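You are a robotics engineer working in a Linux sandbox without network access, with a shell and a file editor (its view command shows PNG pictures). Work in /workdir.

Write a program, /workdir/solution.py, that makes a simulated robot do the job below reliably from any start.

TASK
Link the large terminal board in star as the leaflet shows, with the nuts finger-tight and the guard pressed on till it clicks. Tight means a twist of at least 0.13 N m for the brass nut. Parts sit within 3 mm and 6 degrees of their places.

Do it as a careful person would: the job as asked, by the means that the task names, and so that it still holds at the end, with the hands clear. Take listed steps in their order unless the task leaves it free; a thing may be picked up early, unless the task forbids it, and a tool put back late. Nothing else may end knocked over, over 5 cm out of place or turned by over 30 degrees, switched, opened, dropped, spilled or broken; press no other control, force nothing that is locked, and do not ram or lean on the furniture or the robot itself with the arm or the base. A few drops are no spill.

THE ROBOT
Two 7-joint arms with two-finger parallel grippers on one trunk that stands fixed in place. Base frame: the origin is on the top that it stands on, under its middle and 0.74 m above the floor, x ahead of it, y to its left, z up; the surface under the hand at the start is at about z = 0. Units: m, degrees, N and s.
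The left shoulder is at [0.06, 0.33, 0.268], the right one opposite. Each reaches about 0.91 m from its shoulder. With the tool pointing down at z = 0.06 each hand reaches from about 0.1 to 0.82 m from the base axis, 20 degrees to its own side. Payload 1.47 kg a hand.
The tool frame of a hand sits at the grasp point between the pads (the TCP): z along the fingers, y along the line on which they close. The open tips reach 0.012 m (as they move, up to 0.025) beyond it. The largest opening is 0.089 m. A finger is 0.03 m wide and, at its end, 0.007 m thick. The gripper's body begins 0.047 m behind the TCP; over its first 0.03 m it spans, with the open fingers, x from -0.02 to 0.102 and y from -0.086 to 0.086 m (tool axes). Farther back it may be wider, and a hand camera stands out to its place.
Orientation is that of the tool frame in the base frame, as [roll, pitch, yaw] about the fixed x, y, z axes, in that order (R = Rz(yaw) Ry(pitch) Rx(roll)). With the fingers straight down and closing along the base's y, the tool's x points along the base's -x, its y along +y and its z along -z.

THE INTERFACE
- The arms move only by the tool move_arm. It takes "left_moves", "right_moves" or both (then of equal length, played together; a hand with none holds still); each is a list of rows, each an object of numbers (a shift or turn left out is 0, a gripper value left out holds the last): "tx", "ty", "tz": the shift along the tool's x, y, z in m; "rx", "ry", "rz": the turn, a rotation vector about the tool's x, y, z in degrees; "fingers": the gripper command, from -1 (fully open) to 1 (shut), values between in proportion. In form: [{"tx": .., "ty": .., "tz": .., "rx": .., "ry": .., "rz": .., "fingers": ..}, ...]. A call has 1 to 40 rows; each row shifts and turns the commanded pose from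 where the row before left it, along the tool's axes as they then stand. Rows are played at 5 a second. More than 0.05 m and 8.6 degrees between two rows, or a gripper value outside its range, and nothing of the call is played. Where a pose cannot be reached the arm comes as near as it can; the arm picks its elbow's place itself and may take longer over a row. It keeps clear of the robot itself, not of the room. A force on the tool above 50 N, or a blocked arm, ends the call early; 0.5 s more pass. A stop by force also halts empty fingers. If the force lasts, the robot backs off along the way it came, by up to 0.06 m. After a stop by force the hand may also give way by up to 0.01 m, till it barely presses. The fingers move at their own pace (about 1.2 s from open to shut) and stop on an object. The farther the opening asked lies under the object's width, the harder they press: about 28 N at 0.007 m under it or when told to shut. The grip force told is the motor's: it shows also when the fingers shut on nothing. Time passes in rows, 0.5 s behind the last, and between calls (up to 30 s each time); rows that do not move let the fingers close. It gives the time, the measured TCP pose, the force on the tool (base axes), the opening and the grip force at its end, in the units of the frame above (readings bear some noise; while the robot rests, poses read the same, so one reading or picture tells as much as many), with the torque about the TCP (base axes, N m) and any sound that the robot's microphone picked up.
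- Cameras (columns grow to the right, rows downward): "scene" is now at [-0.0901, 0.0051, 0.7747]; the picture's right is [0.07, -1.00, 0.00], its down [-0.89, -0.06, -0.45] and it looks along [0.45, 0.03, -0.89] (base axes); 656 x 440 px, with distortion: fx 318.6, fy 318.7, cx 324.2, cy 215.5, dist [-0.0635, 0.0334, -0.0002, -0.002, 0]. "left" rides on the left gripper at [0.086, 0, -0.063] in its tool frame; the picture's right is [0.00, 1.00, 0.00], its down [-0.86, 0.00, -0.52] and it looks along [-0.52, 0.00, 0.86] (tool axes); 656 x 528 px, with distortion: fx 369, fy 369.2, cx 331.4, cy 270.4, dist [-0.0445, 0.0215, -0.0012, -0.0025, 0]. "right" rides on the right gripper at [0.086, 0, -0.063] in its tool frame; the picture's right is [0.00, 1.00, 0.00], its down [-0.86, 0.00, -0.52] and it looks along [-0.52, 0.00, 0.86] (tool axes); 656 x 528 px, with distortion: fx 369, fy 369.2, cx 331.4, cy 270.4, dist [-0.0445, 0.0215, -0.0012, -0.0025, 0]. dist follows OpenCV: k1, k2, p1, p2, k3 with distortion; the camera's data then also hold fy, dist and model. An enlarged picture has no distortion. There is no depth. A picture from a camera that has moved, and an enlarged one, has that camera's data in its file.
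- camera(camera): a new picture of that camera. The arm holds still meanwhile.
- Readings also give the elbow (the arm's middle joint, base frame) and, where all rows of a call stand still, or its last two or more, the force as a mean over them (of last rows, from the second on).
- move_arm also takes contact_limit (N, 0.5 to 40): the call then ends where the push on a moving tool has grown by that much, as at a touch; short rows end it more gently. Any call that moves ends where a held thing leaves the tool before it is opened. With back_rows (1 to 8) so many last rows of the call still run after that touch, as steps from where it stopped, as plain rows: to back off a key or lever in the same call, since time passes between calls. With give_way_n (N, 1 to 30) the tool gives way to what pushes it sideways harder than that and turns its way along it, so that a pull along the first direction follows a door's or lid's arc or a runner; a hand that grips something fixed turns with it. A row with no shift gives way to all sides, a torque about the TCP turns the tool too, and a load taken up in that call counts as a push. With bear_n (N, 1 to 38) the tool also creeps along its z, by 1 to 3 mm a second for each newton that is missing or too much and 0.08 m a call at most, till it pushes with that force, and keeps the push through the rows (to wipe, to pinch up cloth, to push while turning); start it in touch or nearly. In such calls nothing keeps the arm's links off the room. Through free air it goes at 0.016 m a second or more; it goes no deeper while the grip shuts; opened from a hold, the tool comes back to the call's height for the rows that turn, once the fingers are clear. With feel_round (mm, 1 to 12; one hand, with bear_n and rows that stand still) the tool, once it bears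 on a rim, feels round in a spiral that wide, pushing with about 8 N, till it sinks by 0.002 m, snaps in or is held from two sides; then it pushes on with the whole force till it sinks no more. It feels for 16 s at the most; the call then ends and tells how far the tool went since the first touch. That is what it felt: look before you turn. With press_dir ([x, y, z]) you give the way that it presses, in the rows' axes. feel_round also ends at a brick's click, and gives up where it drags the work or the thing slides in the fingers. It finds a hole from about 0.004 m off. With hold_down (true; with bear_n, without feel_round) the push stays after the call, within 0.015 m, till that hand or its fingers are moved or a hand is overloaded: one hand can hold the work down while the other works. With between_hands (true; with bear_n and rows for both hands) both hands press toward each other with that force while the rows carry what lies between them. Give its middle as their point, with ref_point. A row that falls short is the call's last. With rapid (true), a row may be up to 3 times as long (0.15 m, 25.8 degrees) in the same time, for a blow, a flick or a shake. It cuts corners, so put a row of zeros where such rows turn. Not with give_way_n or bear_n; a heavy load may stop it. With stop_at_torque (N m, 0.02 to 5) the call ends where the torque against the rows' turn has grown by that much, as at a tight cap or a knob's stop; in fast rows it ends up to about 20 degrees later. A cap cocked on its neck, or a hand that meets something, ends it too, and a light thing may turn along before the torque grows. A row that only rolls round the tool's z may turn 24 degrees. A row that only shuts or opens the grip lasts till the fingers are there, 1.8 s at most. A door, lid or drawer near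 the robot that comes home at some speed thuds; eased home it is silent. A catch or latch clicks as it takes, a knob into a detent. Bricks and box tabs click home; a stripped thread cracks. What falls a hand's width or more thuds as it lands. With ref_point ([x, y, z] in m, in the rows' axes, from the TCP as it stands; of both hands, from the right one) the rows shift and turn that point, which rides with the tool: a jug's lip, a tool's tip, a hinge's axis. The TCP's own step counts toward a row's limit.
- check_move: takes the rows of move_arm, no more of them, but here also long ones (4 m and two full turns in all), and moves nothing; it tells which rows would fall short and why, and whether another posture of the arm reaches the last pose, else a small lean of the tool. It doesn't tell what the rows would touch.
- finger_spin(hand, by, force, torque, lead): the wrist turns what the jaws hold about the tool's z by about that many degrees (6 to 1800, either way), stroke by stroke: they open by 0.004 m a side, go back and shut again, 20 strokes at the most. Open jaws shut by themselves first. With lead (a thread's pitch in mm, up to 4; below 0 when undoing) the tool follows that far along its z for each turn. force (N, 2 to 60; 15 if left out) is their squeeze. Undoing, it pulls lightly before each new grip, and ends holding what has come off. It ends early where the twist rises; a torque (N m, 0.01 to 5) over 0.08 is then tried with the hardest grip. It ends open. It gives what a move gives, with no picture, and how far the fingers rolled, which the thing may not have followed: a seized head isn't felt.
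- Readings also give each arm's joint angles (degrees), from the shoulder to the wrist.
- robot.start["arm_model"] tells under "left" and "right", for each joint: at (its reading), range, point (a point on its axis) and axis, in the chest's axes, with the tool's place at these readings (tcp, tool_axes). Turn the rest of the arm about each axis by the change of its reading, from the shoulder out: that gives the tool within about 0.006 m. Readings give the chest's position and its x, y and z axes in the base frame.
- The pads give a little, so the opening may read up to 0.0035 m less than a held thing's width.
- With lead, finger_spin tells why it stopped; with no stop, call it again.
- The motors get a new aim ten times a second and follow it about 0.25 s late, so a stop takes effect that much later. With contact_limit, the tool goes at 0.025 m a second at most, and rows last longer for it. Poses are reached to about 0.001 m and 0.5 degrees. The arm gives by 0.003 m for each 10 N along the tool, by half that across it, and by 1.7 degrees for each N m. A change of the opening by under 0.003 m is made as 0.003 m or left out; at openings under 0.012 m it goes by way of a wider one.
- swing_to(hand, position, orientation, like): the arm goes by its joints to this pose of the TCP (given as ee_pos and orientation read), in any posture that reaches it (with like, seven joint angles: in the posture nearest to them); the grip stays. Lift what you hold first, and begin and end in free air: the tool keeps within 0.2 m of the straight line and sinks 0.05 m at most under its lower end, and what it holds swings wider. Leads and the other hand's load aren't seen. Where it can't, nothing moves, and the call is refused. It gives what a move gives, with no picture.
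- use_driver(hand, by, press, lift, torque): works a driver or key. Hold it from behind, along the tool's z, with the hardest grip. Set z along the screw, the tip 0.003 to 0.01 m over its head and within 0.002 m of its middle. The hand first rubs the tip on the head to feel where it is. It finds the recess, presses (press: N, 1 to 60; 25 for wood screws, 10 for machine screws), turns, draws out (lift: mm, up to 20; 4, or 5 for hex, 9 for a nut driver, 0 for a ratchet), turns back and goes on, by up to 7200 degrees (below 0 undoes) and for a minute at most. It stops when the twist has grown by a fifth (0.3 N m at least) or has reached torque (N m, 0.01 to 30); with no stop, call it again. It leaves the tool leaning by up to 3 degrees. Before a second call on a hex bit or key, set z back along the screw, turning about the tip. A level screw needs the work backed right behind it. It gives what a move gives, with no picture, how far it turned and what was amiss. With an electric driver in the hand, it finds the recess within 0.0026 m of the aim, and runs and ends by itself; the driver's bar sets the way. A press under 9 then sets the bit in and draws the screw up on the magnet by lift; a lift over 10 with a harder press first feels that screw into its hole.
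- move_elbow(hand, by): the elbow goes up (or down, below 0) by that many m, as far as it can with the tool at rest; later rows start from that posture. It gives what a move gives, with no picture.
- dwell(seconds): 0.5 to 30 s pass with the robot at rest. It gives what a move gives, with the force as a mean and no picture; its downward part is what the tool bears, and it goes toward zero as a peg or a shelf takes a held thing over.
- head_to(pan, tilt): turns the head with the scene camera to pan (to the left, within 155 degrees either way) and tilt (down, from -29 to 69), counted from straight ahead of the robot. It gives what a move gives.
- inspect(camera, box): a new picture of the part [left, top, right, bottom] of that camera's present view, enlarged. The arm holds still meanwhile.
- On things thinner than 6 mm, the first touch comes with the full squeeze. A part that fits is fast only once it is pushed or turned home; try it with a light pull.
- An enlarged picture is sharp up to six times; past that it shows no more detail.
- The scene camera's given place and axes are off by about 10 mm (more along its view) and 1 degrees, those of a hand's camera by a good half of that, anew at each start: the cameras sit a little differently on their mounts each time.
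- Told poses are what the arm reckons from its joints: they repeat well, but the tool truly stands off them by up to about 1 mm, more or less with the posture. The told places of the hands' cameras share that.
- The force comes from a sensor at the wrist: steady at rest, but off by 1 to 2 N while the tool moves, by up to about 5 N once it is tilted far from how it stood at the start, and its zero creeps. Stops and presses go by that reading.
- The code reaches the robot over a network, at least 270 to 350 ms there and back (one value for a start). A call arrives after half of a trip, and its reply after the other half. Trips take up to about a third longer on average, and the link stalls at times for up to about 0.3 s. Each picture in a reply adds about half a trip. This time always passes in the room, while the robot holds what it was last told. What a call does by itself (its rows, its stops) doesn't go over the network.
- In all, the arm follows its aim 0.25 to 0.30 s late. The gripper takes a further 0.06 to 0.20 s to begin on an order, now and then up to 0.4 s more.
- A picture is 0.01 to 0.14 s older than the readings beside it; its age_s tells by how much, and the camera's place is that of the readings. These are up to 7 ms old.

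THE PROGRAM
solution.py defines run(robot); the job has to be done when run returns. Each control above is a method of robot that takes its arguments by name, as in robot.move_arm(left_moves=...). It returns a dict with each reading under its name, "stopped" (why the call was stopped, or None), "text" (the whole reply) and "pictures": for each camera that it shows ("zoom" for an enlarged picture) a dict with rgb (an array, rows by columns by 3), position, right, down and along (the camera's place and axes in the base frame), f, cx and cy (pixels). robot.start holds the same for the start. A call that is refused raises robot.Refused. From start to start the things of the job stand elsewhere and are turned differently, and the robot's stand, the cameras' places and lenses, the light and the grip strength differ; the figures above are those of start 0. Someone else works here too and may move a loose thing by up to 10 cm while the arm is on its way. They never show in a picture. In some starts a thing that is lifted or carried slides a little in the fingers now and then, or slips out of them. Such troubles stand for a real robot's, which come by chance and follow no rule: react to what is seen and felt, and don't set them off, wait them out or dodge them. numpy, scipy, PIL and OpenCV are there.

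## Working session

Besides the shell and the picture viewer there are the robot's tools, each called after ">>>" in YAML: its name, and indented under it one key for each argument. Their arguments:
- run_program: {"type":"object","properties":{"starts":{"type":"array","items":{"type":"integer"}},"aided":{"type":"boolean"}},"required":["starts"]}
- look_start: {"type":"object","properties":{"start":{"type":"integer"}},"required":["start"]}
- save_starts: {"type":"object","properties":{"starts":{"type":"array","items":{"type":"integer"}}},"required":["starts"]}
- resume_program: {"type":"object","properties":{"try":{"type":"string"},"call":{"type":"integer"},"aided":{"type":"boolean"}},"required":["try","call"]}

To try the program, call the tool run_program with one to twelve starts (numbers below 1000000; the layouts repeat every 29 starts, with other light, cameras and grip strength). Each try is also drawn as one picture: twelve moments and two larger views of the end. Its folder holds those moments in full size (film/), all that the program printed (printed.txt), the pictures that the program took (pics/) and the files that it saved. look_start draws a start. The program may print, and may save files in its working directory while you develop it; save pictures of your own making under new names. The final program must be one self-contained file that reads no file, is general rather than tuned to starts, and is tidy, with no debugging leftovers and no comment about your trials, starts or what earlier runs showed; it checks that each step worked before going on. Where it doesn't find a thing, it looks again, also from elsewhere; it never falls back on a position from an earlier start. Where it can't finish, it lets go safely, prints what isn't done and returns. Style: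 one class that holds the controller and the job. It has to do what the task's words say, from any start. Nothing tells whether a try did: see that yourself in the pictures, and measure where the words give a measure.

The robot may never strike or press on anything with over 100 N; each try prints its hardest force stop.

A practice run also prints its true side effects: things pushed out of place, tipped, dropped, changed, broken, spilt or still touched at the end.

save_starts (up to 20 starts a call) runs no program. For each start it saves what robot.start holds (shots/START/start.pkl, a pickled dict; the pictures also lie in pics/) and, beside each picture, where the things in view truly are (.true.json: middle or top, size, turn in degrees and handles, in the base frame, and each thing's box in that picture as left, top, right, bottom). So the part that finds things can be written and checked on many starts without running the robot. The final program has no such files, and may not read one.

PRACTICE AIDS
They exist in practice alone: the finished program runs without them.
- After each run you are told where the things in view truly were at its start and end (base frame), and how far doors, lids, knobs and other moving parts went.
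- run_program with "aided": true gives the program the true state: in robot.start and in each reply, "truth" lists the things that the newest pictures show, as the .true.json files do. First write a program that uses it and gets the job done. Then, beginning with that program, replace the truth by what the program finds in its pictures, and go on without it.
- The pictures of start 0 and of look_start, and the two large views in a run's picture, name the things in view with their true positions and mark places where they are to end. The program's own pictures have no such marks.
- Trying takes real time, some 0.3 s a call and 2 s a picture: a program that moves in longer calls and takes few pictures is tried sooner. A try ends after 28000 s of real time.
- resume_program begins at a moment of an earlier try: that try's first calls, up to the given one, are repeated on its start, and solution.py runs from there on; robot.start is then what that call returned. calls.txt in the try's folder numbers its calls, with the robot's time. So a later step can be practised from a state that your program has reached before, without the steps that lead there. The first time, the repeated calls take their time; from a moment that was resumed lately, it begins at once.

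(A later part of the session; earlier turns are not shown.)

>>> run_program:
  starts: [244,245,246,247,248,249,250,251,252,253]
  aided: true

```text
start 244: the program ran to its end; ended at 1833 s after 876 calls; force stops 0; side effects: none; picture: runs/030_start244/film.png
truly, at the start (base frame, m): star link middle [0.29, 0.16, 0.018], turned 0.0 degrees; phase barrier middle [0.245, -0.252, 0.03], turned -90.0 degrees; phase barrier middle [0.245, -0.308, 0.03], turned -90.0 degrees; brass nut middle [0.17, -0.119, 0.005], turned -112.0 degrees; brass nut middle [0.302, 0.113, 0.005], turned -120.0 degrees; brass nut middle [0.43, 0.022, 0.005], turned 41.0 degrees; finger guard middle [0.339, -0.359, 0.016], turned -173.0 degrees; leaflet middle [0.617, -0.067, 0.133], turned -104.0 degrees
truly, at the end (base frame, m): star link middle [0.332, -0.05, 0.046], turned -90.0 degrees; phase barrier middle [0.285, -0.027, 0.06], turned 90.0 degrees; phase barrier middle [0.243, -0.312, 0.033], turned -90.0 degrees; brass nut middle [0.17, -0.119, 0.005], turned -112.0 degrees; brass nut middle [0.302, 0.113, 0.005], turned -120.0 degrees; brass nut middle [0.43, 0.022, 0.005], turned 41.0 degrees; finger guard middle [0.412, -0.291, 0.015], turned -176.0 degrees
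FAILED barrier the barrier could not be fitted
FAILED guard dev: search cut short
The board is linked in star.
t 1832.9 calls 876 astray []

start 245: the program ran to its end; ended at 1237 s after 625 calls; force stops 0; side effects: none; picture: runs/030_start245/film.png
truly, at the start (base frame, m): star link middle [0.19, 0.26, 0.018], turned 0.0 degrees; phase barrier middle [0.145, -0.152, 0.03], turned -90.0 degrees; phase barrier middle [0.145, -0.208, 0.03], turned -90.0 degrees; brass nut middle [0.24, 0.184, 0.005], turned 65.0 degrees; brass nut middle [0.149, 0.184, 0.005], turned 62.0 degrees; finger guard middle [0.362, -0.178, 0.016], turned 0.0 degrees; leaflet middle [0.443, 0.096, 0.133], turned -99.0 degrees
truly, at the end (base frame, m): star link middle [0.233, 0.05, 0.046], turned 90.0 degrees; phase barrier middle [0.185, 0.073, 0.06], turned -90.0 degrees; phase barrier middle [0.185, 0.027, 0.06], turned -90.0 degrees; brass nut middle [0.24, 0.184, 0.005], turned 65.0 degrees; brass nut middle [0.149, 0.184, 0.005], turned 62.0 degrees; finger guard middle [0.233, 0.05, 0.053], turned -90.0 degrees
The board is linked in star.
t 1236.9 calls 625 astray []

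start 246: the program ran to its end; ended at 1777 s after 924 calls; force stops 0; side effects: none; picture: runs/030_start246/film.png
truly, at the start (base frame, m): star link middle [0.34, 0.26, 0.018], turned 0.0 degrees; phase barrier middle [0.295, -0.152, 0.03], turned -90.0 degrees; phase barrier middle [0.295, -0.208, 0.03], turned -90.0 degrees; brass nut middle [0.495, 0.41, 0.005], turned 31.0 degrees; brass nut middle [0.464, 0.187, 0.005], turned -36.0 degrees; brass nut middle [0.334, 0.399, 0.005], turned 9.0 degrees; finger guard middle [0.53, 0.005, 0.016], turned 19.0 degrees
truly, at the end (base frame, m): star link middle [0.383, 0.051, 0.046], turned -90.0 degrees; phase barrier middle [0.16, -0.057, 0.002], turned -87.0 degrees; phase barrier middle [0.335, 0.027, 0.06], turned -90.0 degrees; brass nut middle [0.495, 0.41, 0.005], turned 31.0 degrees; brass nut middle [0.464, 0.187, 0.005], turned -36.0 degrees; brass nut middle [0.334, 0.399, 0.005], turned 9.0 degrees; finger guard middle [0.383, 0.051, 0.055], turned -90.0 degrees
FAILED barrier dev: search cut short
The board is linked in star.
t 1777.0 calls 924 astray []

start 247: the program ran to its end; ended at 1937 s after 1036 calls; force stops 1, the hardest at 50 N; side effects: none; picture: runs/030_start247/film.png
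truly, at the start (base frame, m): star link middle [0.34, 0.11, 0.018], turned 0.0 degrees; phase barrier middle [0.295, -0.302, 0.03], turned -90.0 degrees; phase barrier middle [0.295, -0.358, 0.03], turned -90.0 degrees; brass nut middle [0.301, 0.194, 0.005], turned 39.0 degrees; brass nut middle [0.467, 0.058, 0.005], turned 46.0 degrees; brass nut middle [0.38, 0.198, 0.005], turned 130.0 degrees; finger guard middle [0.519, -0.425, 0.016], turned -178.0 degrees; leaflet middle [0.647, -0.131, 0.133], turned -94.0 degrees
truly, at the end (base frame, m): star link middle [0.382, -0.1, 0.046], turned -90.0 degrees; phase barrier middle [0.18, 0.0, 0.002], turned 92.0 degrees; phase barrier middle [0.159, -0.057, 0.002], turned 92.0 degrees; brass nut middle [0.301, 0.194, 0.005], turned 39.0 degrees; brass nut middle [0.467, 0.058, 0.005], turned 46.0 degrees; brass nut middle [0.38, 0.198, 0.005], turned 130.0 degrees; finger guard middle [0.383, -0.1, 0.053], turned 91.0 degrees
FAILED barrier dev: search cut short
FAILED barrier dev: search cut short
The board is linked in star.
t 1937.0 calls 1036 astray []

start 248: the program ran to its end; ended at 1133 s after 580 calls; force stops 0; side effects: none; picture: runs/030_start248/film.png
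truly, at the start (base frame, m): star link middle [0.34, 0.06, 0.018], turned 0.0 degrees; phase barrier middle [0.295, -0.352, 0.03], turned -90.0 degrees; phase barrier middle [0.295, -0.408, 0.03], turned -90.0 degrees; brass nut middle [0.302, 0.114, 0.005], turned -166.0 degrees; brass nut middle [0.188, 0.09, 0.005], turned -164.0 degrees; brass nut middle [0.483, -0.117, 0.005], turned 30.0 degrees; finger guard middle [0.452, -0.361, 0.016], turned -167.0 degrees
truly, at the end (base frame, m): star link middle [0.383, -0.15, 0.046], turned -90.0 degrees; phase barrier middle [0.335, -0.128, 0.06], turned -90.0 degrees; phase barrier middle [0.333, -0.166, 0.06], turned -89.0 degrees; brass nut middle [0.302, 0.114, 0.005], turned -166.0 degrees; brass nut middle [0.188, 0.09, 0.005], turned -164.0 degrees; brass nut middle [0.483, -0.117, 0.005], turned 30.0 degrees; finger guard middle [0.383, -0.15, 0.053], turned -90.0 degrees
The board is linked in star.
t 1133.1 calls 580 astray []

start 249: the program ran to its end; ended at 1139 s after 590 calls; force stops 0; side effects: none; picture: runs/030_start249/film.png
truly, at the start (base frame, m): star link middle [0.34, 0.26, 0.018], turned 0.0 degrees; phase barrier middle [0.295, -0.152, 0.03], turned -90.0 degrees; phase barrier middle [0.295, -0.208, 0.03], turned -90.0 degrees; brass nut middle [0.183, 0.055, 0.005], turned -43.0 degrees; brass nut middle [0.252, 0.249, 0.005], turned -70.0 degrees; brass nut middle [0.388, 0.323, 0.005], turned 96.0 degrees; finger guard middle [0.41, -0.152, 0.016], turned 45.0 degrees; leaflet middle [0.595, -0.061, 0.133], turned -90.0 degrees
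truly, at the end (base frame, m): star link middle [0.383, 0.05, 0.046], turned -90.0 degrees; phase barrier middle [0.335, 0.072, 0.06], turned -90.0 degrees; phase barrier middle [0.335, 0.027, 0.06], turned 90.0 degrees; brass nut middle [0.183, 0.055, 0.005], turned -43.0 degrees; brass nut middle [0.252, 0.249, 0.005], turned -70.0 degrees; brass nut middle [0.388, 0.323, 0.005], turned 96.0 degrees; finger guard middle [0.383, 0.05, 0.053], turned 90.0 degrees
The board is linked in star.
t 1138.8 calls 590 astray []

start 250: the program ran to its end; ended at 1831 s after 916 calls; force stops 1, the hardest at 50 N; side effects: none; picture: runs/030_start250/film.png
truly, at the start (base frame, m): star link middle [0.34, 0.11, 0.018], turned 0.0 degrees; phase barrier middle [0.295, -0.302, 0.03], turned -90.0 degrees; phase barrier middle [0.295, -0.358, 0.03], turned -90.0 degrees; brass nut middle [0.427, 0.217, 0.005], turned -45.0 degrees; brass nut middle [0.208, -0.022, 0.005], turned 152.0 degrees; brass nut middle [0.486, 0.036, 0.005], turned -94.0 degrees; finger guard middle [0.472, -0.396, 0.016], turned -99.0 degrees; leaflet middle [0.665, -0.047, 0.133], turned -97.0 degrees
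truly, at the end (base frame, m): star link middle [0.356, -0.023, 0.055], turned -82.0 degrees; phase barrier middle [0.16, -0.056, 0.002], turned 92.0 degrees; phase barrier middle [0.335, -0.122, 0.06], turned 90.0 degrees; brass nut middle [0.427, 0.217, 0.005], turned -45.0 degrees; brass nut middle [0.181, 0.025, 0.005], turned 156.0 degrees; brass nut middle [0.486, 0.036, 0.005], turned -94.0 degrees; finger guard middle [0.383, -0.1, 0.053], turned 88.0 degrees
FAILED link no link is to be seen
FAILED barrier dev: search cut short
The board is linked in star.
t 1830.6 calls 916 astray []

start 251: the program ran to its end; ended at 1283 s after 682 calls; force stops 0; side effects: none; picture: runs/030_start251/film.png
truly, at the start (base frame, m): star link middle [0.34, 0.21, 0.018], turned 0.0 degrees; phase barrier middle [0.295, -0.202, 0.03], turned -90.0 degrees; phase barrier middle [0.295, -0.258, 0.03], turned -90.0 degrees; brass nut middle [0.437, 0.18, 0.005], turned 36.0 degrees; brass nut middle [0.45, 0.279, 0.005], turned -75.0 degrees; brass nut middle [0.228, 0.036, 0.005], turned -96.0 degrees; finger guard middle [0.104, -0.053, 0.016], turned 64.0 degrees; leaflet middle [0.679, -0.094, 0.133], turned -83.0 degrees
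truly, at the end (base frame, m): star link middle [0.383, 0.0, 0.045], turned 90.0 degrees; phase barrier middle [0.335, 0.023, 0.06], turned 90.0 degrees; phase barrier middle [0.335, -0.023, 0.06], turned -90.0 degrees; brass nut middle [0.437, 0.18, 0.005], turned 36.0 degrees; brass nut middle [0.45, 0.279, 0.005], turned -75.0 degrees; brass nut middle [0.228, 0.036, 0.005], turned -96.0 degrees; finger guard middle [0.383, 0.0, 0.053], turned -90.0 degrees
The board is linked in star.
t 1282.6 calls 682 astray []

start 252: the program ran to its end; ended at 1819 s after 1004 calls; force stops 3, the hardest at 50 N; side effects: none; picture: runs/030_start252/film.png
truly, at the start (base frame, m): star link middle [0.24, 0.16, 0.018], turned 0.0 degrees; phase barrier middle [0.195, -0.252, 0.03], turned -90.0 degrees; phase barrier middle [0.195, -0.308, 0.03], turned -90.0 degrees; brass nut middle [0.354, 0.139, 0.005], turned -48.0 degrees; brass nut middle [0.281, 0.212, 0.005], turned 165.0 degrees; brass nut middle [0.209, 0.114, 0.005], turned -42.0 degrees; finger guard middle [0.344, -0.334, 0.016], turned 157.0 degrees; leaflet middle [0.528, -0.006, 0.133], turned -86.0 degrees
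truly, at the end (base frame, m): star link middle [0.283, -0.05, 0.046], turned 90.0 degrees; phase barrier middle [0.249, -0.298, 0.005], turned 180.0 degrees; phase barrier middle [0.209, -0.207, 0.002], turned 20.0 degrees; brass nut middle [0.354, 0.139, 0.005], turned -48.0 degrees; brass nut middle [0.282, 0.211, 0.005], turned 165.0 degrees; brass nut middle [0.118, 0.091, 0.005], turned -47.0 degrees; finger guard middle [0.283, -0.05, 0.053], turned -89.0 degrees
FAILED barrier the barrier could not be fitted
FAILED barrier the barrier could not be fitted
The board is linked in star.
t 1819.1 calls 1004 astray []

start 253: the program ran to its end; ended at 1334 s after 625 calls; force stops 0; side effects: none; picture: runs/030_start253/film.png
truly, at the start (base frame, m): star link middle [0.24, 0.11, 0.018], turned 0.0 degrees; phase barrier middle [0.195, -0.302, 0.03], turned -90.0 degrees; brass nut middle [0.128, 0.01, 0.005], turned -172.0 degrees; brass nut middle [0.355, 0.165, 0.005], turned 118.0 degrees; brass nut middle [0.262, 0.065, 0.005], turned 128.0 degrees; finger guard middle [0.388, -0.322, 0.016], turned 31.0 degrees; leaflet middle [0.591, -0.167, 0.133], turned -81.0 degrees
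truly, at the end (base frame, m): star link middle [0.283, -0.099, 0.046], turned 90.0 degrees; phase barrier middle [0.235, -0.078, 0.06], turned -90.0 degrees; phase barrier middle [0.235, -0.122, 0.06], turned -91.0 degrees; brass nut middle [0.128, 0.01, 0.005], turned -172.0 degrees; brass nut middle [0.355, 0.165, 0.005], turned 118.0 degrees; brass nut middle [0.259, 0.065, 0.005], turned 128.0 degrees; finger guard middle [0.283, -0.1, 0.053], turned 90.0 degrees
The board is linked in star.
t 1334.2 calls 625 astray []
```

```bash
cd /workdir; cat tmp/ev.py; python3 tmp/ev.py 030_start246 0 400 | awk '/fit barrier/{p=1} p' | cut -c1-190 | head -70
```

```text
import sys,re
# usage: ev.py run [first] [n]: events of a log
L=open(f'/workdir/runs/{sys.argv[1]}/log.txt').read().split('\n')
out=[f'{i}:'+re.sub(r'\s+',' ',l)[:190] for i,l in enumerate(L) if (re.match(r'[<>D]',l) and not re.search(r'fix_board|calibrate|match|> carry|> insert|< pick|> pick|> study|furnit|> press|> lay|laying|< lay',l)) or 'stopped in' in l and 'changed' not in l]
a=int(sys.argv[2]) if len(sys.argv)>2 else 0; n=int(sys.argv[3]) if len(sys.argv)>3 else 40
print('\n'.join(out[a:a+n])); print(len(out))
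170:> fit barrier [-25. 22.5 60. 0. 0. 0. ]
176:< plan_grasp barrier = right cost 3 gap 16 grip 0 [ 295. -150.6 63. 179.8 0. 0. ] (2.2s)
181:< settle barrier = [0.93, [ 295.4 -150.7 30. 0.1 0. 0. ]] err [0.4 1.3 0. ] yaw 0.1 tilt 0 (0.1s)
182:< plan_grasp barrier = right cost 2 gap 16 grip 0 [ 295.4 -150.7 63. -179.9 0. 0. ] (2.3s)
188:< take barrier = True (0.0s)
193:DROPPED barrier 2
194:< carry = None (0.1s)
217:< study = [292.1 -88.8 8.5 11.6 -3.3 -77. ] err [0.1 1.2 0.5] yaw 11.6 tilt 77 q [0.81, 0.85] (9.2s)
218:< plan_grasp barrier = right cost 132 gap 52 grip 3 [ 293.3 -100.8 30.5 101.6 0. -3.3] (1.4s)
225:< take barrier = True (0.0s)
256:< study = [154.8 -54.3 2.3 69.9 -0.2 -90.3] err [-0.2 1.7 0.3] yaw 67.9 tilt 90 q [0.91, 0.87] (9.1s)
257:< plan_grasp barrier = right cost 97 gap 52 grip 3 [154.8 -54.3 24.9 159.9 0. 0. ] (0.4s)
264:< take barrier = True (0.0s)
295:< study = [159.6 -55.2 2. 70.1 -0.1 -90.4] err [0.6 1.8 0. ] yaw 68.1 tilt 90 q [0.9, 0.87] (10.7s)
296:< plan_grasp barrier = right cost 95 gap 60 grip 4 [ 159.6 -55.2 24. -109.9 0. 0. ] (0.4s)
303:< take barrier = True (0.0s)
334:< study = [ 161.3 -58.4 2. -110.5 -0.2 90.4] err [ 0.3 1.6 -0. ] yaw 67.5 tilt 90 q [0.91, 0.91] (9.8s)
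335:< plan_grasp barrier = right cost 95 gap 60 grip 4 [ 161.3 -58.4 24. -110.5 0. 0. ] (0.5s)
342:< take barrier = True (0.0s)
373:< study = [158.3 -57. 2.2 70.1 -0.4 -90.8] err [0.3 2. 0.2] yaw 68.1 tilt 90 q [0.91, 0.91] (9.3s)
374:< plan_grasp barrier = right cost 95 gap 60 grip 4 [ 158.3 -57. 24.2 -109.9 0. 0. ] (0.4s)
381:< take barrier = True (0.0s)
412:< study = [ 158.4 -57.3 2.5 -110. 0.3 90.7] err [0.4 1.7 0.5] yaw 68.0 tilt 90 q [0.91, 0.89] (9.2s)
413:< plan_grasp barrier = right cost 95 gap 60 grip 4 [ 158.4 -57.3 24.5 -110. 0. 0. ] (0.4s)
421:< take barrier = False (0.0s)
443:< study = [161.8 -57.7 1.8 69.3 -0.3 -89.6] err [-0.2 1.3 -0.2] yaw 67.3 tilt 90 q [0.91, 0.91] (9.2s)
444:< plan_grasp barrier = right cost 98 gap 52 grip 3 [161.8 -57.7 24.9 159.3 0. 0. ] (0.3s)
451:< take barrier = True (0.0s)
482:< study = [159.3 -56.4 1.8 69.8 0.1 -89.8] err [ 0.3 0.6 -0.2] yaw 67.8 tilt 90 q [0.91, 0.91] (9.7s)
483:< plan_grasp barrier = right cost 95 gap 60 grip 4 [ 159.3 -56.4 23.8 -110.2 0. 0. ] (0.4s)
490:< take barrier = True (0.0s)
500:< FAILED barrier dev: search cut short
501:> fit barrier [-25. -22.5 60. 0. 0. 0. ]
503:< plan_grasp barrier = right cost 7 gap 16 grip 0 [ 295.1 -206.8 63. -0.3 0. 0. ] (1.6s)
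508:< settle barrier = [0.86, [ 295.2 -206.1 30. -0.2 0. 0. ]] err [0.2 1.9 0. ] yaw -0.2 tilt 0 (0.1s)
509:< plan_grasp barrier = right cost 6 gap 16 grip 0 [ 295.2 -206.1 63. -0.2 0. 0. ] (1.5s)
515:< take barrier = True (0.0s)
520:DROPPED barrier 10
521:< carry = None (0.1s)
544:< study = [ 256. -112.8 5.5 -160.3 -0.1 97.8] err [-0. 1.2 0.5] yaw -0.3 tilt 98 q [0.89, 0.91] (11.0s)
545:< plan_grasp barrier = right cost 96 gap 52 grip 3 [ 256. -112.8 27.5 -70.3 0. 0. ] (0.7s)
552:< take barrier = True (0.0s)
583:< study = [160.8 -57.1 6.1 70. -3.1 90.1] err [-0.2 0.9 0.1] yaw -73.0 tilt 90 q [0.84, 0.75] (11.9s)
584:< plan_grasp barrier = right cost 95 gap 52 grip 1 [176.7 -64.3 31.4 -16.9 43.9 4.4] (0.6s)
591:< take barrier = True (0.0s)
596:< carry = [-25. -22.5 60. 0. 0. 0. ] (0.1s)
601:< check_hold = None moved [ 0. 0. 0. 0. 0. -0.] err [0. 0.8 0.6] yaw 3.4 tilt 0 (0.6s)
604: #593 t1100 move_arm r [10] {'bear_n': 14, 'feel_round': 3} [336.2 -3.2 77.4 92. -48.2 0. ] F [-1. -1. 0.6] g40.1 ['the right tool went since the first touch: [0.0004, -0.0047, -0.014]',
605:< insert = True (0.7s)
612:< press_home = False (0.0s)
635:< study = [335.4 20. 60.3 -1.8 0.3 0.4] err [-0.6 2. 0.3] yaw -0.8 tilt 0 q [0.69, 0.83] (9.4s)
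636:< plan_grasp barrier = right cost 36 gap 52 grip 1 [335.4 20. 82.3 88.2 0. 0. ] (2.8s)
643:< take barrier = True (0.0s)
648:< carry = [-25. -22.5 60. 0. 0. 0. ] (0.1s)
653:< check_hold = None moved [-0. 0. 0. 0. 0. -0.] err [-0.1 0.2 0.1] yaw -0.7 tilt 0 (0.9s)
656: #641 t1190 move_arm r [10] {'bear_n': 14, 'feel_round': 3} [334.4 27.5 83. -89.8 -0.2 -0.3] F [-0.9 -1.1 0.4] g40.1 ['the right tool went since the first touch: [-0.0016, -0.0024, -0.01
657:< insert = True (1.0s)
664:< press_home = True (0.0s)
670:< seen_at barrier = [ 0.2 -0.3 0.8 0.1 -0.4 0.2] q 0.82 (0.2s)
671:< fit = None [('barrier', [0.16, -0.057, 0.002], -87.0, 90), ('barrier', [0.335, 0.027, 0.06], -90.0, 0)] (42.5s)
672:> fit guard [22.5 0. 54.5 90. 0. 0. ]
674:< plan_grasp guard = right cost 2 gap 43 grip 0 [ 530.2 6. 38.5 -161.3 0. 0. ] (0.5s)
678:< settle guard = [0.56, [530.1 6.1 15.5 18.6 0. 0. ]] err [ 0.1 1.1 -0.5] yaw -0.4 tilt 0 (0.1s)
679:< plan_grasp guard = right cost 1 gap 43 grip 0 [ 530. 6.1 38.5 -161.4 0. 0. ] (0.6s)
685:< take guard = True (0.0s)
690:DROPPED guard 5
691:< carry = None (0.1s)
714:< study = [ 517.7 -14.8 16.3 -104.4 0.2 -179.9] err [-0.3 2.2 0.3] yaw -0.4 tilt 180 q [0.81, 0.77] (10.9s)
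715:< plan_grasp guard = right cost 75 gap 43 grip 1 [ 517.7 -14.8 48.8 -104.4 0. 0. ] (0.3s)
722:< take guard = True (0.0s)
```

```bash
cd /workdir; for s in 247 250; do echo == $s; python3 tmp/ev.py 030_start$s 0 400 | awk '/fit barrier/{p=1} /fit guard/{p=0} p' | grep -v -E "settle|take barrier = True|< carry = None" | sed -E 's/\([0-9.]+s\)//' | cut -c1-150 | head -64; done
```

```text
== 247
124:> fit barrier [-25. 22.5 60. 0. 0. 0. ]
130:< plan_grasp barrier = right cost 1 gap 16 grip 0 [ 296.5 -303.3 63. 179.9 0. 0. ] 
136:< plan_grasp barrier = right cost 0 gap 16 grip 0 [ 295.1 -303. 63. -179.6 0. 0. ] 
147:DROPPED barrier 9
171:< study = [312.7 -32.1 39.8 -38.5 3.2 -90.1] err [-0.3 -0.1 0.8] yaw -82.5 tilt 90 q [0.76, 0.87] 
172:< plan_grasp barrier = right cost 116 gap 60 grip 4 [303.3 -24.7 61.8 141.5 0. 0. ] 
210:< study = [ 183.8 10.5 2.1 -109.9 -0.3 90. ] err [-0.2 -0.5 0.1] yaw 68.1 tilt 90 q [0.93, 0.91] 
211:< plan_grasp barrier = right cost 95 gap 60 grip 4 [ 183.8 10.5 24.1 -109.9 0. 0. ] 
249:< study = [ 180.3 -0.7 2.2 -110. -0.1 89.8] err [ 0.3 -0.7 0.2] yaw 68.0 tilt 90 q [0.92, 0.91] 
250:< plan_grasp barrier = right cost 95 gap 60 grip 4 [ 180.3 -0.7 24.2 -110. 0. 0. ] 
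288:< study = [ 180. -0.5 2. -110. -0.4 89.7] err [-0. -0.5 -0. ] yaw 68.0 tilt 90 q [0.92, 0.92] 
289:< plan_grasp barrier = right cost 95 gap 60 grip 4 [ 180. -0.5 24. -110. 0. 0. ] 
297:< take barrier = False 
319:< study = [202.1 57.2 2. 75. 0.1 -89.8] err [ 0.1 -0.8 -0. ] yaw 69.0 tilt 90 q [0.92, 0.92] 
320:< plan_grasp barrier = right cost 95 gap 60 grip 4 [ 202.1 57.2 24. -105. 0. 0. ] 
358:< study = [ 179.8 -1.7 2.4 -109.9 -0.4 89.6] err [-0.2 -0.7 0.4] yaw 68.1 tilt 90 q [0.92, 0.91] 
359:< plan_grasp barrier = right cost 95 gap 60 grip 4 [ 179.8 -1.7 24.4 -109.9 0. 0. ] 
397:< study = [ 180.8 -1.1 2.1 -110.3 -0.2 89.9] err [-0.2 -1.1 0.1] yaw 67.7 tilt 90 q [0.92, 0.92] 
398:< plan_grasp barrier = right cost 95 gap 60 grip 4 [ 180.8 -1.1 24.1 -110.3 0. 0. ] 
436:< study = [180.8 -0.1 2.5 70.3 0.2 -89.6] err [-0.2 -0.1 0.5] yaw 68.3 tilt 90 q [0.92, 0.92] 
437:< plan_grasp barrier = right cost 95 gap 60 grip 4 [ 180.8 -0.1 24.5 -109.7 0. 0. ] 
454:< FAILED barrier dev: search cut short
455:> fit barrier [-25. -22.5 60. 0. 0. 0. ]
457:< plan_grasp barrier = right cost 1 gap 16 grip 0 [ 297. -359.3 63. 180. 0. 0. ] 
463:< plan_grasp barrier = right cost 0 gap 16 grip 0 [ 294.8 -358.7 63. -179.5 0. 0. ] 
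474:DROPPED barrier 7
498:< study = [ 319.1 -257.4 2.6 175.9 -0.2 90.2] err [ 0.1 -0.4 0.6] yaw 57.9 tilt 90 q [0.85, 0.85] 
499:< plan_grasp barrier = right cost 96 gap 52 grip 3 [ 319.1 -257.4 24.9 85.9 0. 0. ] 
537:< study = [ 181. -2. 2.2 -109.7 -0.3 89.8] err [-0. -1. 0.2] yaw 68.3 tilt 90 q [0.92, 0.92] 
538:< plan_grasp barrier = right cost 95 gap 60 grip 4 [ 181. -2. 24.2 -109.7 0. 0. ] 
576:< study = [182.6 -1.7 2. 70.9 0.6 -89.7] err [ 0.6 -0.7 0. ] yaw 67.9 tilt 90 q [0.92, 0.92] 
577:< plan_grasp barrier = right cost 95 gap 60 grip 4 [ 182.6 -1.7 24. -109.1 0. 0. ] 
615:< study = [ 179.6 -1.5 2.7 -109.8 -0.2 90.2] err [-0.4 -1.5 0.7] yaw 68.2 tilt 90 q [0.92, 0.88] 
616:< plan_grasp barrier = right cost 95 gap 60 grip 4 [ 179.6 -1.5 24.7 -109.8 0. 0. ] 
624:< take barrier = False 
646:< study = [ 159.3 -58.7 2.5 -110.1 -0.7 90.2] err [ 0.3 -0.7 0.5] yaw 67.9 tilt 90 q [0.91, 0.92] 
647:< plan_grasp barrier = right cost 95 gap 60 grip 4 [ 159.3 -58.7 24.5 -110.1 0. 0. ] 
652: #656 t1212 move_arm r [1] [ 159.7 -56.6 28.6 -110. 0.4 0.1] F [-0.6 -0.1 0. ] g35.2 ['stops so far: 1, the hardest at 50 N', 'stopped in row 1 (r
655:< take barrier = False 
677:< study = [ 160.8 -59.2 2.5 -109.7 -0.2 89.7] err [ 0.8 -1.2 0.5] yaw 68.3 tilt 90 q [0.92, 0.92] 
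678:< plan_grasp barrier = right cost 103 gap 52 grip 3 [160.8 -59.2 24.9 160.3 0. 0. ] 
716:< study = [158.8 -57.7 2.5 70. 0.8 -90.5] err [ 0.8 -0.7 0.5] yaw 68.0 tilt 90 q [0.92, 0.88] 
717:< plan_grasp barrier = right cost 95 gap 60 grip 4 [ 158.8 -57.7 24.5 -110. 0. 0. ] 
725:< take barrier = False 
747:< study = [160.2 -57.5 2.6 70.4 0. -89.5] err [ 0.2 -0.5 0.6] yaw 68.4 tilt 90 q [0.92, 0.92] 
748:< plan_grasp barrier = right cost 96 gap 52 grip 3 [160.2 -57.5 24.9 160.4 0. 0. ] 
765:< FAILED barrier dev: search cut short
== 250
147:> fit barrier [-25. 22.5 60. 0. 0. 0. ]
149:< plan_grasp barrier = right cost 5 gap 16 grip 0 [ 293.8 -300.9 63. 179.1 0. 0. ] 
155:< plan_grasp barrier = right cost 1 gap 16 grip 0 [ 294.7 -301.2 63. 179.7 0. 0. ] 
164: #153 t346 move_arm r [8] [ 295.3 -301.5 92.3 179.7 0.1 -0. ] F [ 0.1 -0.7 -0.2] g0.0 ['stopped in row 1 (right hand): the held thing left the too
166:DROPPED barrier 6
190:< study = [ 295.7 -300.7 30.7 -0.5 0.2 -0.2] err [-0.3 1.3 0.7] yaw -0.5 tilt 0 q [0.75, 0.81] 
191:< plan_grasp barrier = right cost 5 gap 16 grip 0 [ 295.7 -300.7 63.7 179.5 0. 0. ] 
201: #191 t413 move_arm r [10] [334.2 -79.1 142.7 179.5 0.1 0. ] F [ 0. -0.7 0.2] g0.0 ['stopped in row 9 (right hand): the held thing left the tool; 
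225:< study = [ 299.1 -151.1 33.4 179.7 51.4 90. ] err [0.1 0.9 0.4] yaw 89.7 tilt 90 q [0.7, 0.82] 
226:< plan_grasp barrier = right cost 212 gap 9 grip 2 [ 323.9 -169.7 64.7 -99.8 11.7 -39.6] 
227:< drags 0
233:< take barrier = False 
255:< study = [ 299.1 -151.1 33.7 -0.5 -51.5 -89.8] err [0.1 0.9 0.7] yaw 89.5 tilt 90 q [0.74, 0.83] 
256:< plan_grasp barrier = right cost 223 gap 9 grip 2 [ 323.9 -169.7 65. 80.3 -11.7 39.5] 
257:< drags 0
295:< study = None q [0.57, 0.49] 
300:< fix_scene = None mount [ 5.7 -9.3 -18.3 0.6 0.3 -0.2] leaflet [650.1 -38.5 132.1 -9. 29. 0. ] 
326:< study = [ 298.9 -154.4 33.6 -0.3 -51.3 -90. ] err [-0.1 1.6 0.6] yaw 89.7 tilt 90 q [0.58, 0.8] 
327:< plan_grasp barrier = right cost 203 gap 9 grip 2 [ 323.9 -173. 64.8 -99.8 11.7 -39.7] 
328:< drags 0
366:< study = [ 136.7 -78.3 2.6 -113.4 0.1 90. ] err [-0.3 0.7 0.6] yaw 67.6 tilt 90 q [0.92, 0.92] 
367:< plan_grasp barrier = right cost 96 gap 60 grip 4 [ 136.7 -78.3 24.6 -113.4 0. 0. ] 
405:< study = [159. -58.3 2.7 69.7 0.1 -89.9] err [0. 0.7 0.7] yaw 67.7 tilt 90 q [0.92, 0.92] 
406:< plan_grasp barrier = right cost 95 gap 60 grip 4 [ 159. -58.3 24.7 -110.3 0. 0. ] 
414:< take barrier = False 
436:< study = [158.9 -58.4 2.8 69.5 0.2 -89.8] err [-0.1 0.6 0.8] yaw 67.5 tilt 90 q [0.93, 0.92] 
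437:< plan_grasp barrier = right cost 95 gap 52 grip 3 [158.9 -58.4 24.9 159.5 0. 0. ] 
449: #457 t906 move_arm r [4] {'contact_limit': 3} [160. -56.4 24.3 159.6 0. -0.5] F [-0.4 -0.7 -0.1] g40.0 ['stops so far: 1, the hardest at 50 N', '
454:< FAILED barrier dev: search cut short
455:> fit barrier [-25. -22.5 60. 0. 0. 0. ]
457:< plan_grasp barrier = right cost 4 gap 16 grip 0 [ 293.6 -357. 63. 179.3 0. 0. ] 
463:< plan_grasp barrier = right cost 0 gap 16 grip 0 [ 294.8 -357.1 63. 179.8 0. 0. ] 
474:DROPPED barrier 2
498:< study = [ 398.2 -325.1 2.7 156.8 -0.1 -90. ] err [0.2 0.9 0.7] yaw 71.8 tilt 90 q [0.92, 0.92] 
499:< plan_grasp barrier = right cost 85 gap 52 grip 1 [ 391.4 -341. 28.5 -113.2 44. 0. ] 
511:< carry = [-25. -22.5 60. 180. 0. 0. ] 
516:< check_hold = None moved [ 0. -0. 0. 0. 0. -0.] err [ 0. -2.2 -0.7] yaw 0.6 tilt 0 
519: #515 t1020 move_arm r [10] {'bear_n': 14, 'feel_round': 3} [ 329.2 -141.3 74.7 90.2 -49.1 -0. ] F [-0.8 -0.9 1.5] g40.0 ['the right tool went sin
520:< insert = True 
527:< press_home = False 
550:< study = [ 329.7 -112.4 60.5 -0.2 -0. -0.1] err [-0.3 1.6 0.5] yaw -0.2 tilt 0 q [0.79, 0.89] 
559:< plan_grasp barrier = right cost 150 gap 16 grip 2 [ 317.9 -112.4 101.6 -0.2 -28. -0. ] 
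560:< drags 0
598:< study = [155.6 -66.6 28.6 69.6 0. -0. ] err [-0.4 1.4 0.6] yaw -0.4 tilt 0 q [0.7, 0.93] 
599:< plan_grasp barrier = right cost 5 gap 16 grip 0 [ 155.6 -66.6 61.6 -110.4 0. 0. ] 
609: #606 t1213 move_arm r [13] [ 169.1 -69.9 164.2 -115.4 0.3 -0.1] F [-0.3 -0.2 0. ] g0.0 ['stops so far: 1, the hardest at 50 N', 'stopped in row 4
633:< study = [150.1 -79.3 28. 72.4 -11.3 -0.6] err [0.1 0.7 1. ] yaw -0.6 tilt 11 q [0.85, 0.91] 
634:< plan_grasp barrier = right cost 5 gap 16 grip 0 [ 150.1 -79.3 61. -107.7 0. 0. ] 
646:< carry = [-25. -22.5 60. 180. 0. 0. ] 
651:< check_hold = None moved [ 0. 0. 0. -0. 0. -0.] err [ 0.7 -0.3 -0.1] yaw 0.2 tilt 1 
655:< insert = True 
662:< press_home = True 
668:< seen_at barrier = [ 0.6 -0. 1.2 -0.2 -0.4 0.5] q 0.65 
669:< fit = None [('barrier', [0.16, -0.056, 0.002], 92.0, 90), ('barrier', [0.335, -0.122, 0.06], 90.0, 0)] 
```

```bash
cd /workdir; for s in 252 244; do echo == $s; python3 tmp/ev.py 030_start$s 0 400 | awk '/fit barrier/{p=1} /fit guard/{p=0} p' | grep -v -E "settle|take barrier = True|< carry = None" | sed -E 's/\([0-9.]+s\)//' | cut -c1-170 | head -90; done
```

```text
== 252
196:> fit barrier [-25. 22.5 60. 0. 0. 0. ]
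202:< plan_grasp barrier = right cost 24 gap 16 grip 0 [ 200.4 -250.8 66. 179.4 -15. 0. ] 
208:< plan_grasp barrier = right cost 23 gap 16 grip 0 [ 201.3 -251.4 66. 179.5 -15. 0. ] 
219:DROPPED barrier 1
243:< study = [ 246.8 -302.6 5.5 -65.6 2.5 -96. ] err [0.8 0.4 0.5] yaw 24.4 tilt 96 q [0.85, 0.87] 
244:< plan_grasp barrier = right cost 145 gap 52 grip 3 [ 242.2 -305.9 30.5 -154.9 -15. -2.6] 
282:< study = [ 248.9 -302.1 5.4 112.2 -2.4 96. ] err [0.9 0.9 0.4] yaw 22.2 tilt 96 q [0.87, 0.89] 
283:< plan_grasp barrier = right cost 146 gap 52 grip 3 [ 243.8 -304.2 30.4 -157.8 -15. 0. ] 
321:< study = [ 248.7 -301.2 5.4 112. -2.3 95.8] err [0.7 0.8 0.4] yaw 22.0 tilt 96 q [0.88, 0.89] 
322:< plan_grasp barrier = right cost 147 gap 52 grip 3 [ 243.6 -303.3 30.4 -158. -15. 0. ] 
360:< study = [ 248.5 -300.7 5.4 111.6 -2.4 96. ] err [0.5 0.3 0.4] yaw 21.6 tilt 96 q [0.89, 0.89] 
361:< plan_grasp barrier = right cost 146 gap 52 grip 3 [ 243.4 -302.8 30.5 -158.4 -15. -0. ] 
399:< study = [ 247.9 -300.3 5.6 -68.4 2.2 -96. ] err [0.9 0.7 0.6] yaw 21.6 tilt 96 q [0.87, 0.89] 
400:< plan_grasp barrier = right cost 145 gap 52 grip 3 [ 242.7 -302.3 30.6 -158.4 -15. 0. ] 
438:< study = [ 247.9 -299.6 5.7 -69. 2.2 -96. ] err [0.9 0.4 0.7] yaw 21.0 tilt 96 q [0.88, 0.89] 
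439:< plan_grasp barrier = right cost 145 gap 52 grip 3 [ 242.8 -301.5 30.7 -159. -15. -0. ] 
477:< study = [ 247.6 -299. 5.7 110.5 -2.2 96. ] err [0.6 1. 0.7] yaw 20.5 tilt 96 q [0.88, 0.89] 
478:< plan_grasp barrier = right cost 145 gap 52 grip 3 [ 242.4 -300.9 30.7 -159.5 -15. -0. ] 
516:< study = [ 248.2 -297.2 5.5 110.2 -2. 96. ] err [1.2 0.8 0.5] yaw 20.2 tilt 96 q [0.87, 0.89] 
517:< plan_grasp barrier = right cost 146 gap 52 grip 3 [ 243. -299.1 30.5 -159.8 -15. 0. ] 
533:< FAILED barrier the barrier could not be fitted
534:> fit barrier [-25. -22.5 60. 0. 0. 0. ]
536:< plan_grasp barrier = right cost 30 gap 16 grip 0 [ 207.9 -307. 66. 179.5 -15. 0. ] 
542:< plan_grasp barrier = right cost 30 gap 16 grip 0 [ 206. -314.6 66. 179.3 -15. 0. ] 
553:DROPPED barrier 4
577:< study = [ 209. -202.9 2.2 -0.6 -0.4 -90. ] err [1. 1.1 0.2] yaw 69.4 tilt 90 q [0.94, 0.93] 
578:< plan_grasp barrier = right cost 121 gap 52 grip 3 [ 209. -202.9 24.9 89.4 0. 0. ] 
616:< study = [ 208.9 -203.2 1.9 -1.2 -0.2 -90.1] err [ 0.9 1.8 -0.1] yaw 67.8 tilt 90 q [0.93, 0.94] 
617:< plan_grasp barrier = right cost 122 gap 52 grip 3 [ 208.9 -203.2 24.9 88.8 0. 0. ] 
655:< study = [ 209.6 -202.8 1.9 -1.5 -0. -89.8] err [ 0.6 1.2 -0.1] yaw 67.5 tilt 90 q [0.93, 0.94] 
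656:< plan_grasp barrier = right cost 121 gap 52 grip 3 [ 209.6 -202.8 24.9 88.5 0. 0. ] 
668: #656 t1183 move_arm r [4] {'contact_limit': 3} [ 209.7 -202. 24.7 88.7 -0.1 -0.1] F [-0.8 0.8 3.5] g40.1 ['stops so far: 1, the hardest at 50 N', 'stopped in row 4 (
694:< study = [ 209.3 -202.4 2. -1.9 0.1 -90. ] err [ 0.3 1.6 -0. ] yaw 67.1 tilt 90 q [0.93, 0.94] 
695:< plan_grasp barrier = right cost 121 gap 52 grip 3 [ 209.3 -202.4 24.9 88.1 0. 0. ] 
733:< study = [ 209.2 -203.1 2.2 -2.3 0.2 -89.8] err [0.2 0.9 0.2] yaw 67.7 tilt 90 q [0.94, 0.94] 
734:< plan_grasp barrier = right cost 121 gap 52 grip 3 [ 209.2 -203.1 24.9 87.7 0. 0. ] 
746: #736 t1312 move_arm r [4] {'contact_limit': 3} [ 209.3 -203.1 24.5 88. -0.1 -0.1] F [-0.1 0.4 1.2] g40.1 ['stops so far: 2, the hardest at 50 N', 'stopped in row 4 (
772:< study = [ 209.1 -203.9 2. -2.7 0.1 -90. ] err [ 0.1 1.1 -0. ] yaw 67.3 tilt 90 q [0.92, 0.93] 
773:< plan_grasp barrier = right cost 122 gap 52 grip 3 [ 209.1 -203.9 24.9 87.3 0. 0. ] 
785: #776 t1377 move_arm r [4] {'contact_limit': 3} [ 209.4 -203.8 24.7 87. 0. -0.3] F [0.2 0.6 2.2] g40.1 ['stops so far: 3, the hardest at 50 N', 'stopped in row 4 (rig
811:< study = [ 248.4 -297.2 5.1 -70.2 2.3 -96. ] err [0.4 0.8 0.1] yaw 19.8 tilt 96 q [0.89, 0.89] 
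812:< plan_grasp barrier = right cost 138 gap 60 grip 4 [ 242.4 -273.8 27.1 110. 0. 6. ] 
850:< study = [ 209.1 -205. 2.2 -3.1 0. -89.5] err [0.1 1. 0.2] yaw 67.9 tilt 90 q [0.91, 0.91] 
851:< plan_grasp barrier = right cost 123 gap 52 grip 3 [ 209.1 -205. 24.9 86.9 0. 0. ] 
867:< FAILED barrier the barrier could not be fitted
== 244
130:> fit barrier [-25. 22.5 60. 0. 0. 0. ]
136:< plan_grasp barrier = right cost 16 gap 16 grip 0 [ 251.2 -252.4 63. 179.7 0. 0. ] 
142:< plan_grasp barrier = right cost 15 gap 16 grip 0 [ 250.9 -251.5 63. -180. 0. 0. ] 
153:DROPPED barrier 4
177:< study = None q [0.48, 0.42] 
182:< fix_scene = None mount [ 6.8 -0.2 8. 0.5 -0.5 -0.4] leaflet [598.7 -59.9 132.1 -18. 29. 0. ] 
208:< study = [ 87.9 -153.4 20.2 32.9 -89.8 143.7] err [-2.1 -1.4 0.2] yaw 36.9 tilt 90 q [0.89, 0.94] 
209:< plan_grasp barrier = right cost 49 gap 16 grip 0 [ 105.2 -154.4 56.6 -3.5 44. -0. ] 
221:< carry = [-25. 22.5 60. 180. 0. 0. ] 
226:< check_hold = None moved [-0. 0. 0. 0. 0. -0.] err [-0.4 -0.5 -2.1] yaw -0.4 tilt 0 
229:< insert = True 
236:< press_home = True 
242:< seen_at barrier = [ 0.6 0.2 0.9 -0.4 -0.5 0.7] q 0.85 
243:< fit = None [('barrier', [0.285, -0.027, 0.06], 90.0, 0), ('barrier', [0.245, -0.308, 0.03], -90.0, 0)] 
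244:> fit barrier [-25. -22.5 60. 0. 0. 0. ]
246:< plan_grasp barrier = right cost 24 gap 16 grip 0 [ 249.9 -308.6 66. 179.7 -15. 0. ] 
252:< plan_grasp barrier = right cost 22 gap 16 grip 0 [ 249.1 -309.1 66. -180. -15. 0. ] 
263:DROPPED barrier 2
287:< study = [ 237.7 -312.6 34.2 160.2 64.5 -21.9] err [-2.3 -0.6 0.2] yaw -19.8 tilt 66 q [0.77, 0.71] 
288:< plan_grasp barrier = right cost 130 gap 60 grip 4 [ 246.4 -312. 54.4 94.2 -0. 23.5] 
325:< study = [ 243.3 -312.5 33. 154.6 68.8 -26.7] err [-2.7 -1.5 1. ] yaw -25.4 tilt 71 q [0.75, 0.69] 
326:< plan_grasp barrier = right cost 114 gap 60 grip 4 [ 250.4 -312.2 53.8 92.9 0. 18.9] 
363:< study = [ 242.5 -312.5 33.1 155.3 67.9 -26. ] err [-2.5 -1.5 0.1] yaw -24.7 tilt 70 q [0.75, 0.76] 
364:< plan_grasp barrier = right cost 115 gap 60 grip 4 [ 250. -312.1 53.8 93.1 0. 19.8] 
401:< study = [ 243.3 -312.5 33. 154.6 68.5 -26.7] err [-1.7 -1.5 1. ] yaw -25.4 tilt 71 q [0.76, 0.69] 
402:< plan_grasp barrier = right cost 114 gap 60 grip 4 [ 250.5 -312.1 53.8 93. 0. 19.1] 
439:< study = [ 241.5 -312.5 33.5 156. 67.3 -25.6] err [-2.5 -0.5 0.5] yaw -24.0 tilt 70 q [0.74, 0.69] 
440:< plan_grasp barrier = right cost 115 gap 60 grip 4 [ 249.1 -312.1 54.1 93.4 -0. 20.3] 
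477:< study = [ 243.3 -312.4 33.1 -25.4 -68.5 26.6] err [-1.7 -1.4 0.1] yaw -25.4 tilt 71 q [0.77, 0.72] 
478:< plan_grasp barrier = right cost 114 gap 60 grip 4 [ 250.4 -312. 53.9 92.9 0. 19.1] 
515:< study = [ 243.4 -312.5 32.7 153.8 68.5 -27.1] err [-2.6 -1.5 0.7] yaw -26.2 tilt 71 q [0.76, 0.69] 
516:< plan_grasp barrier = right cost 114 gap 60 grip 4 [ 250.6 -312.2 53.5 92.6 0. 19.1] 
553:< study = [ 243.6 -312.7 32.5 153.3 68.5 -27.9] err [-2.4 -1.7 0.5] yaw -26.7 tilt 71 q [0.76, 0.68] 
554:< plan_grasp barrier = right cost 114 gap 60 grip 4 [ 250.7 -312.3 53.3 92.9 0. 18.9] 
569:< FAILED barrier the barrier could not be fitted
```

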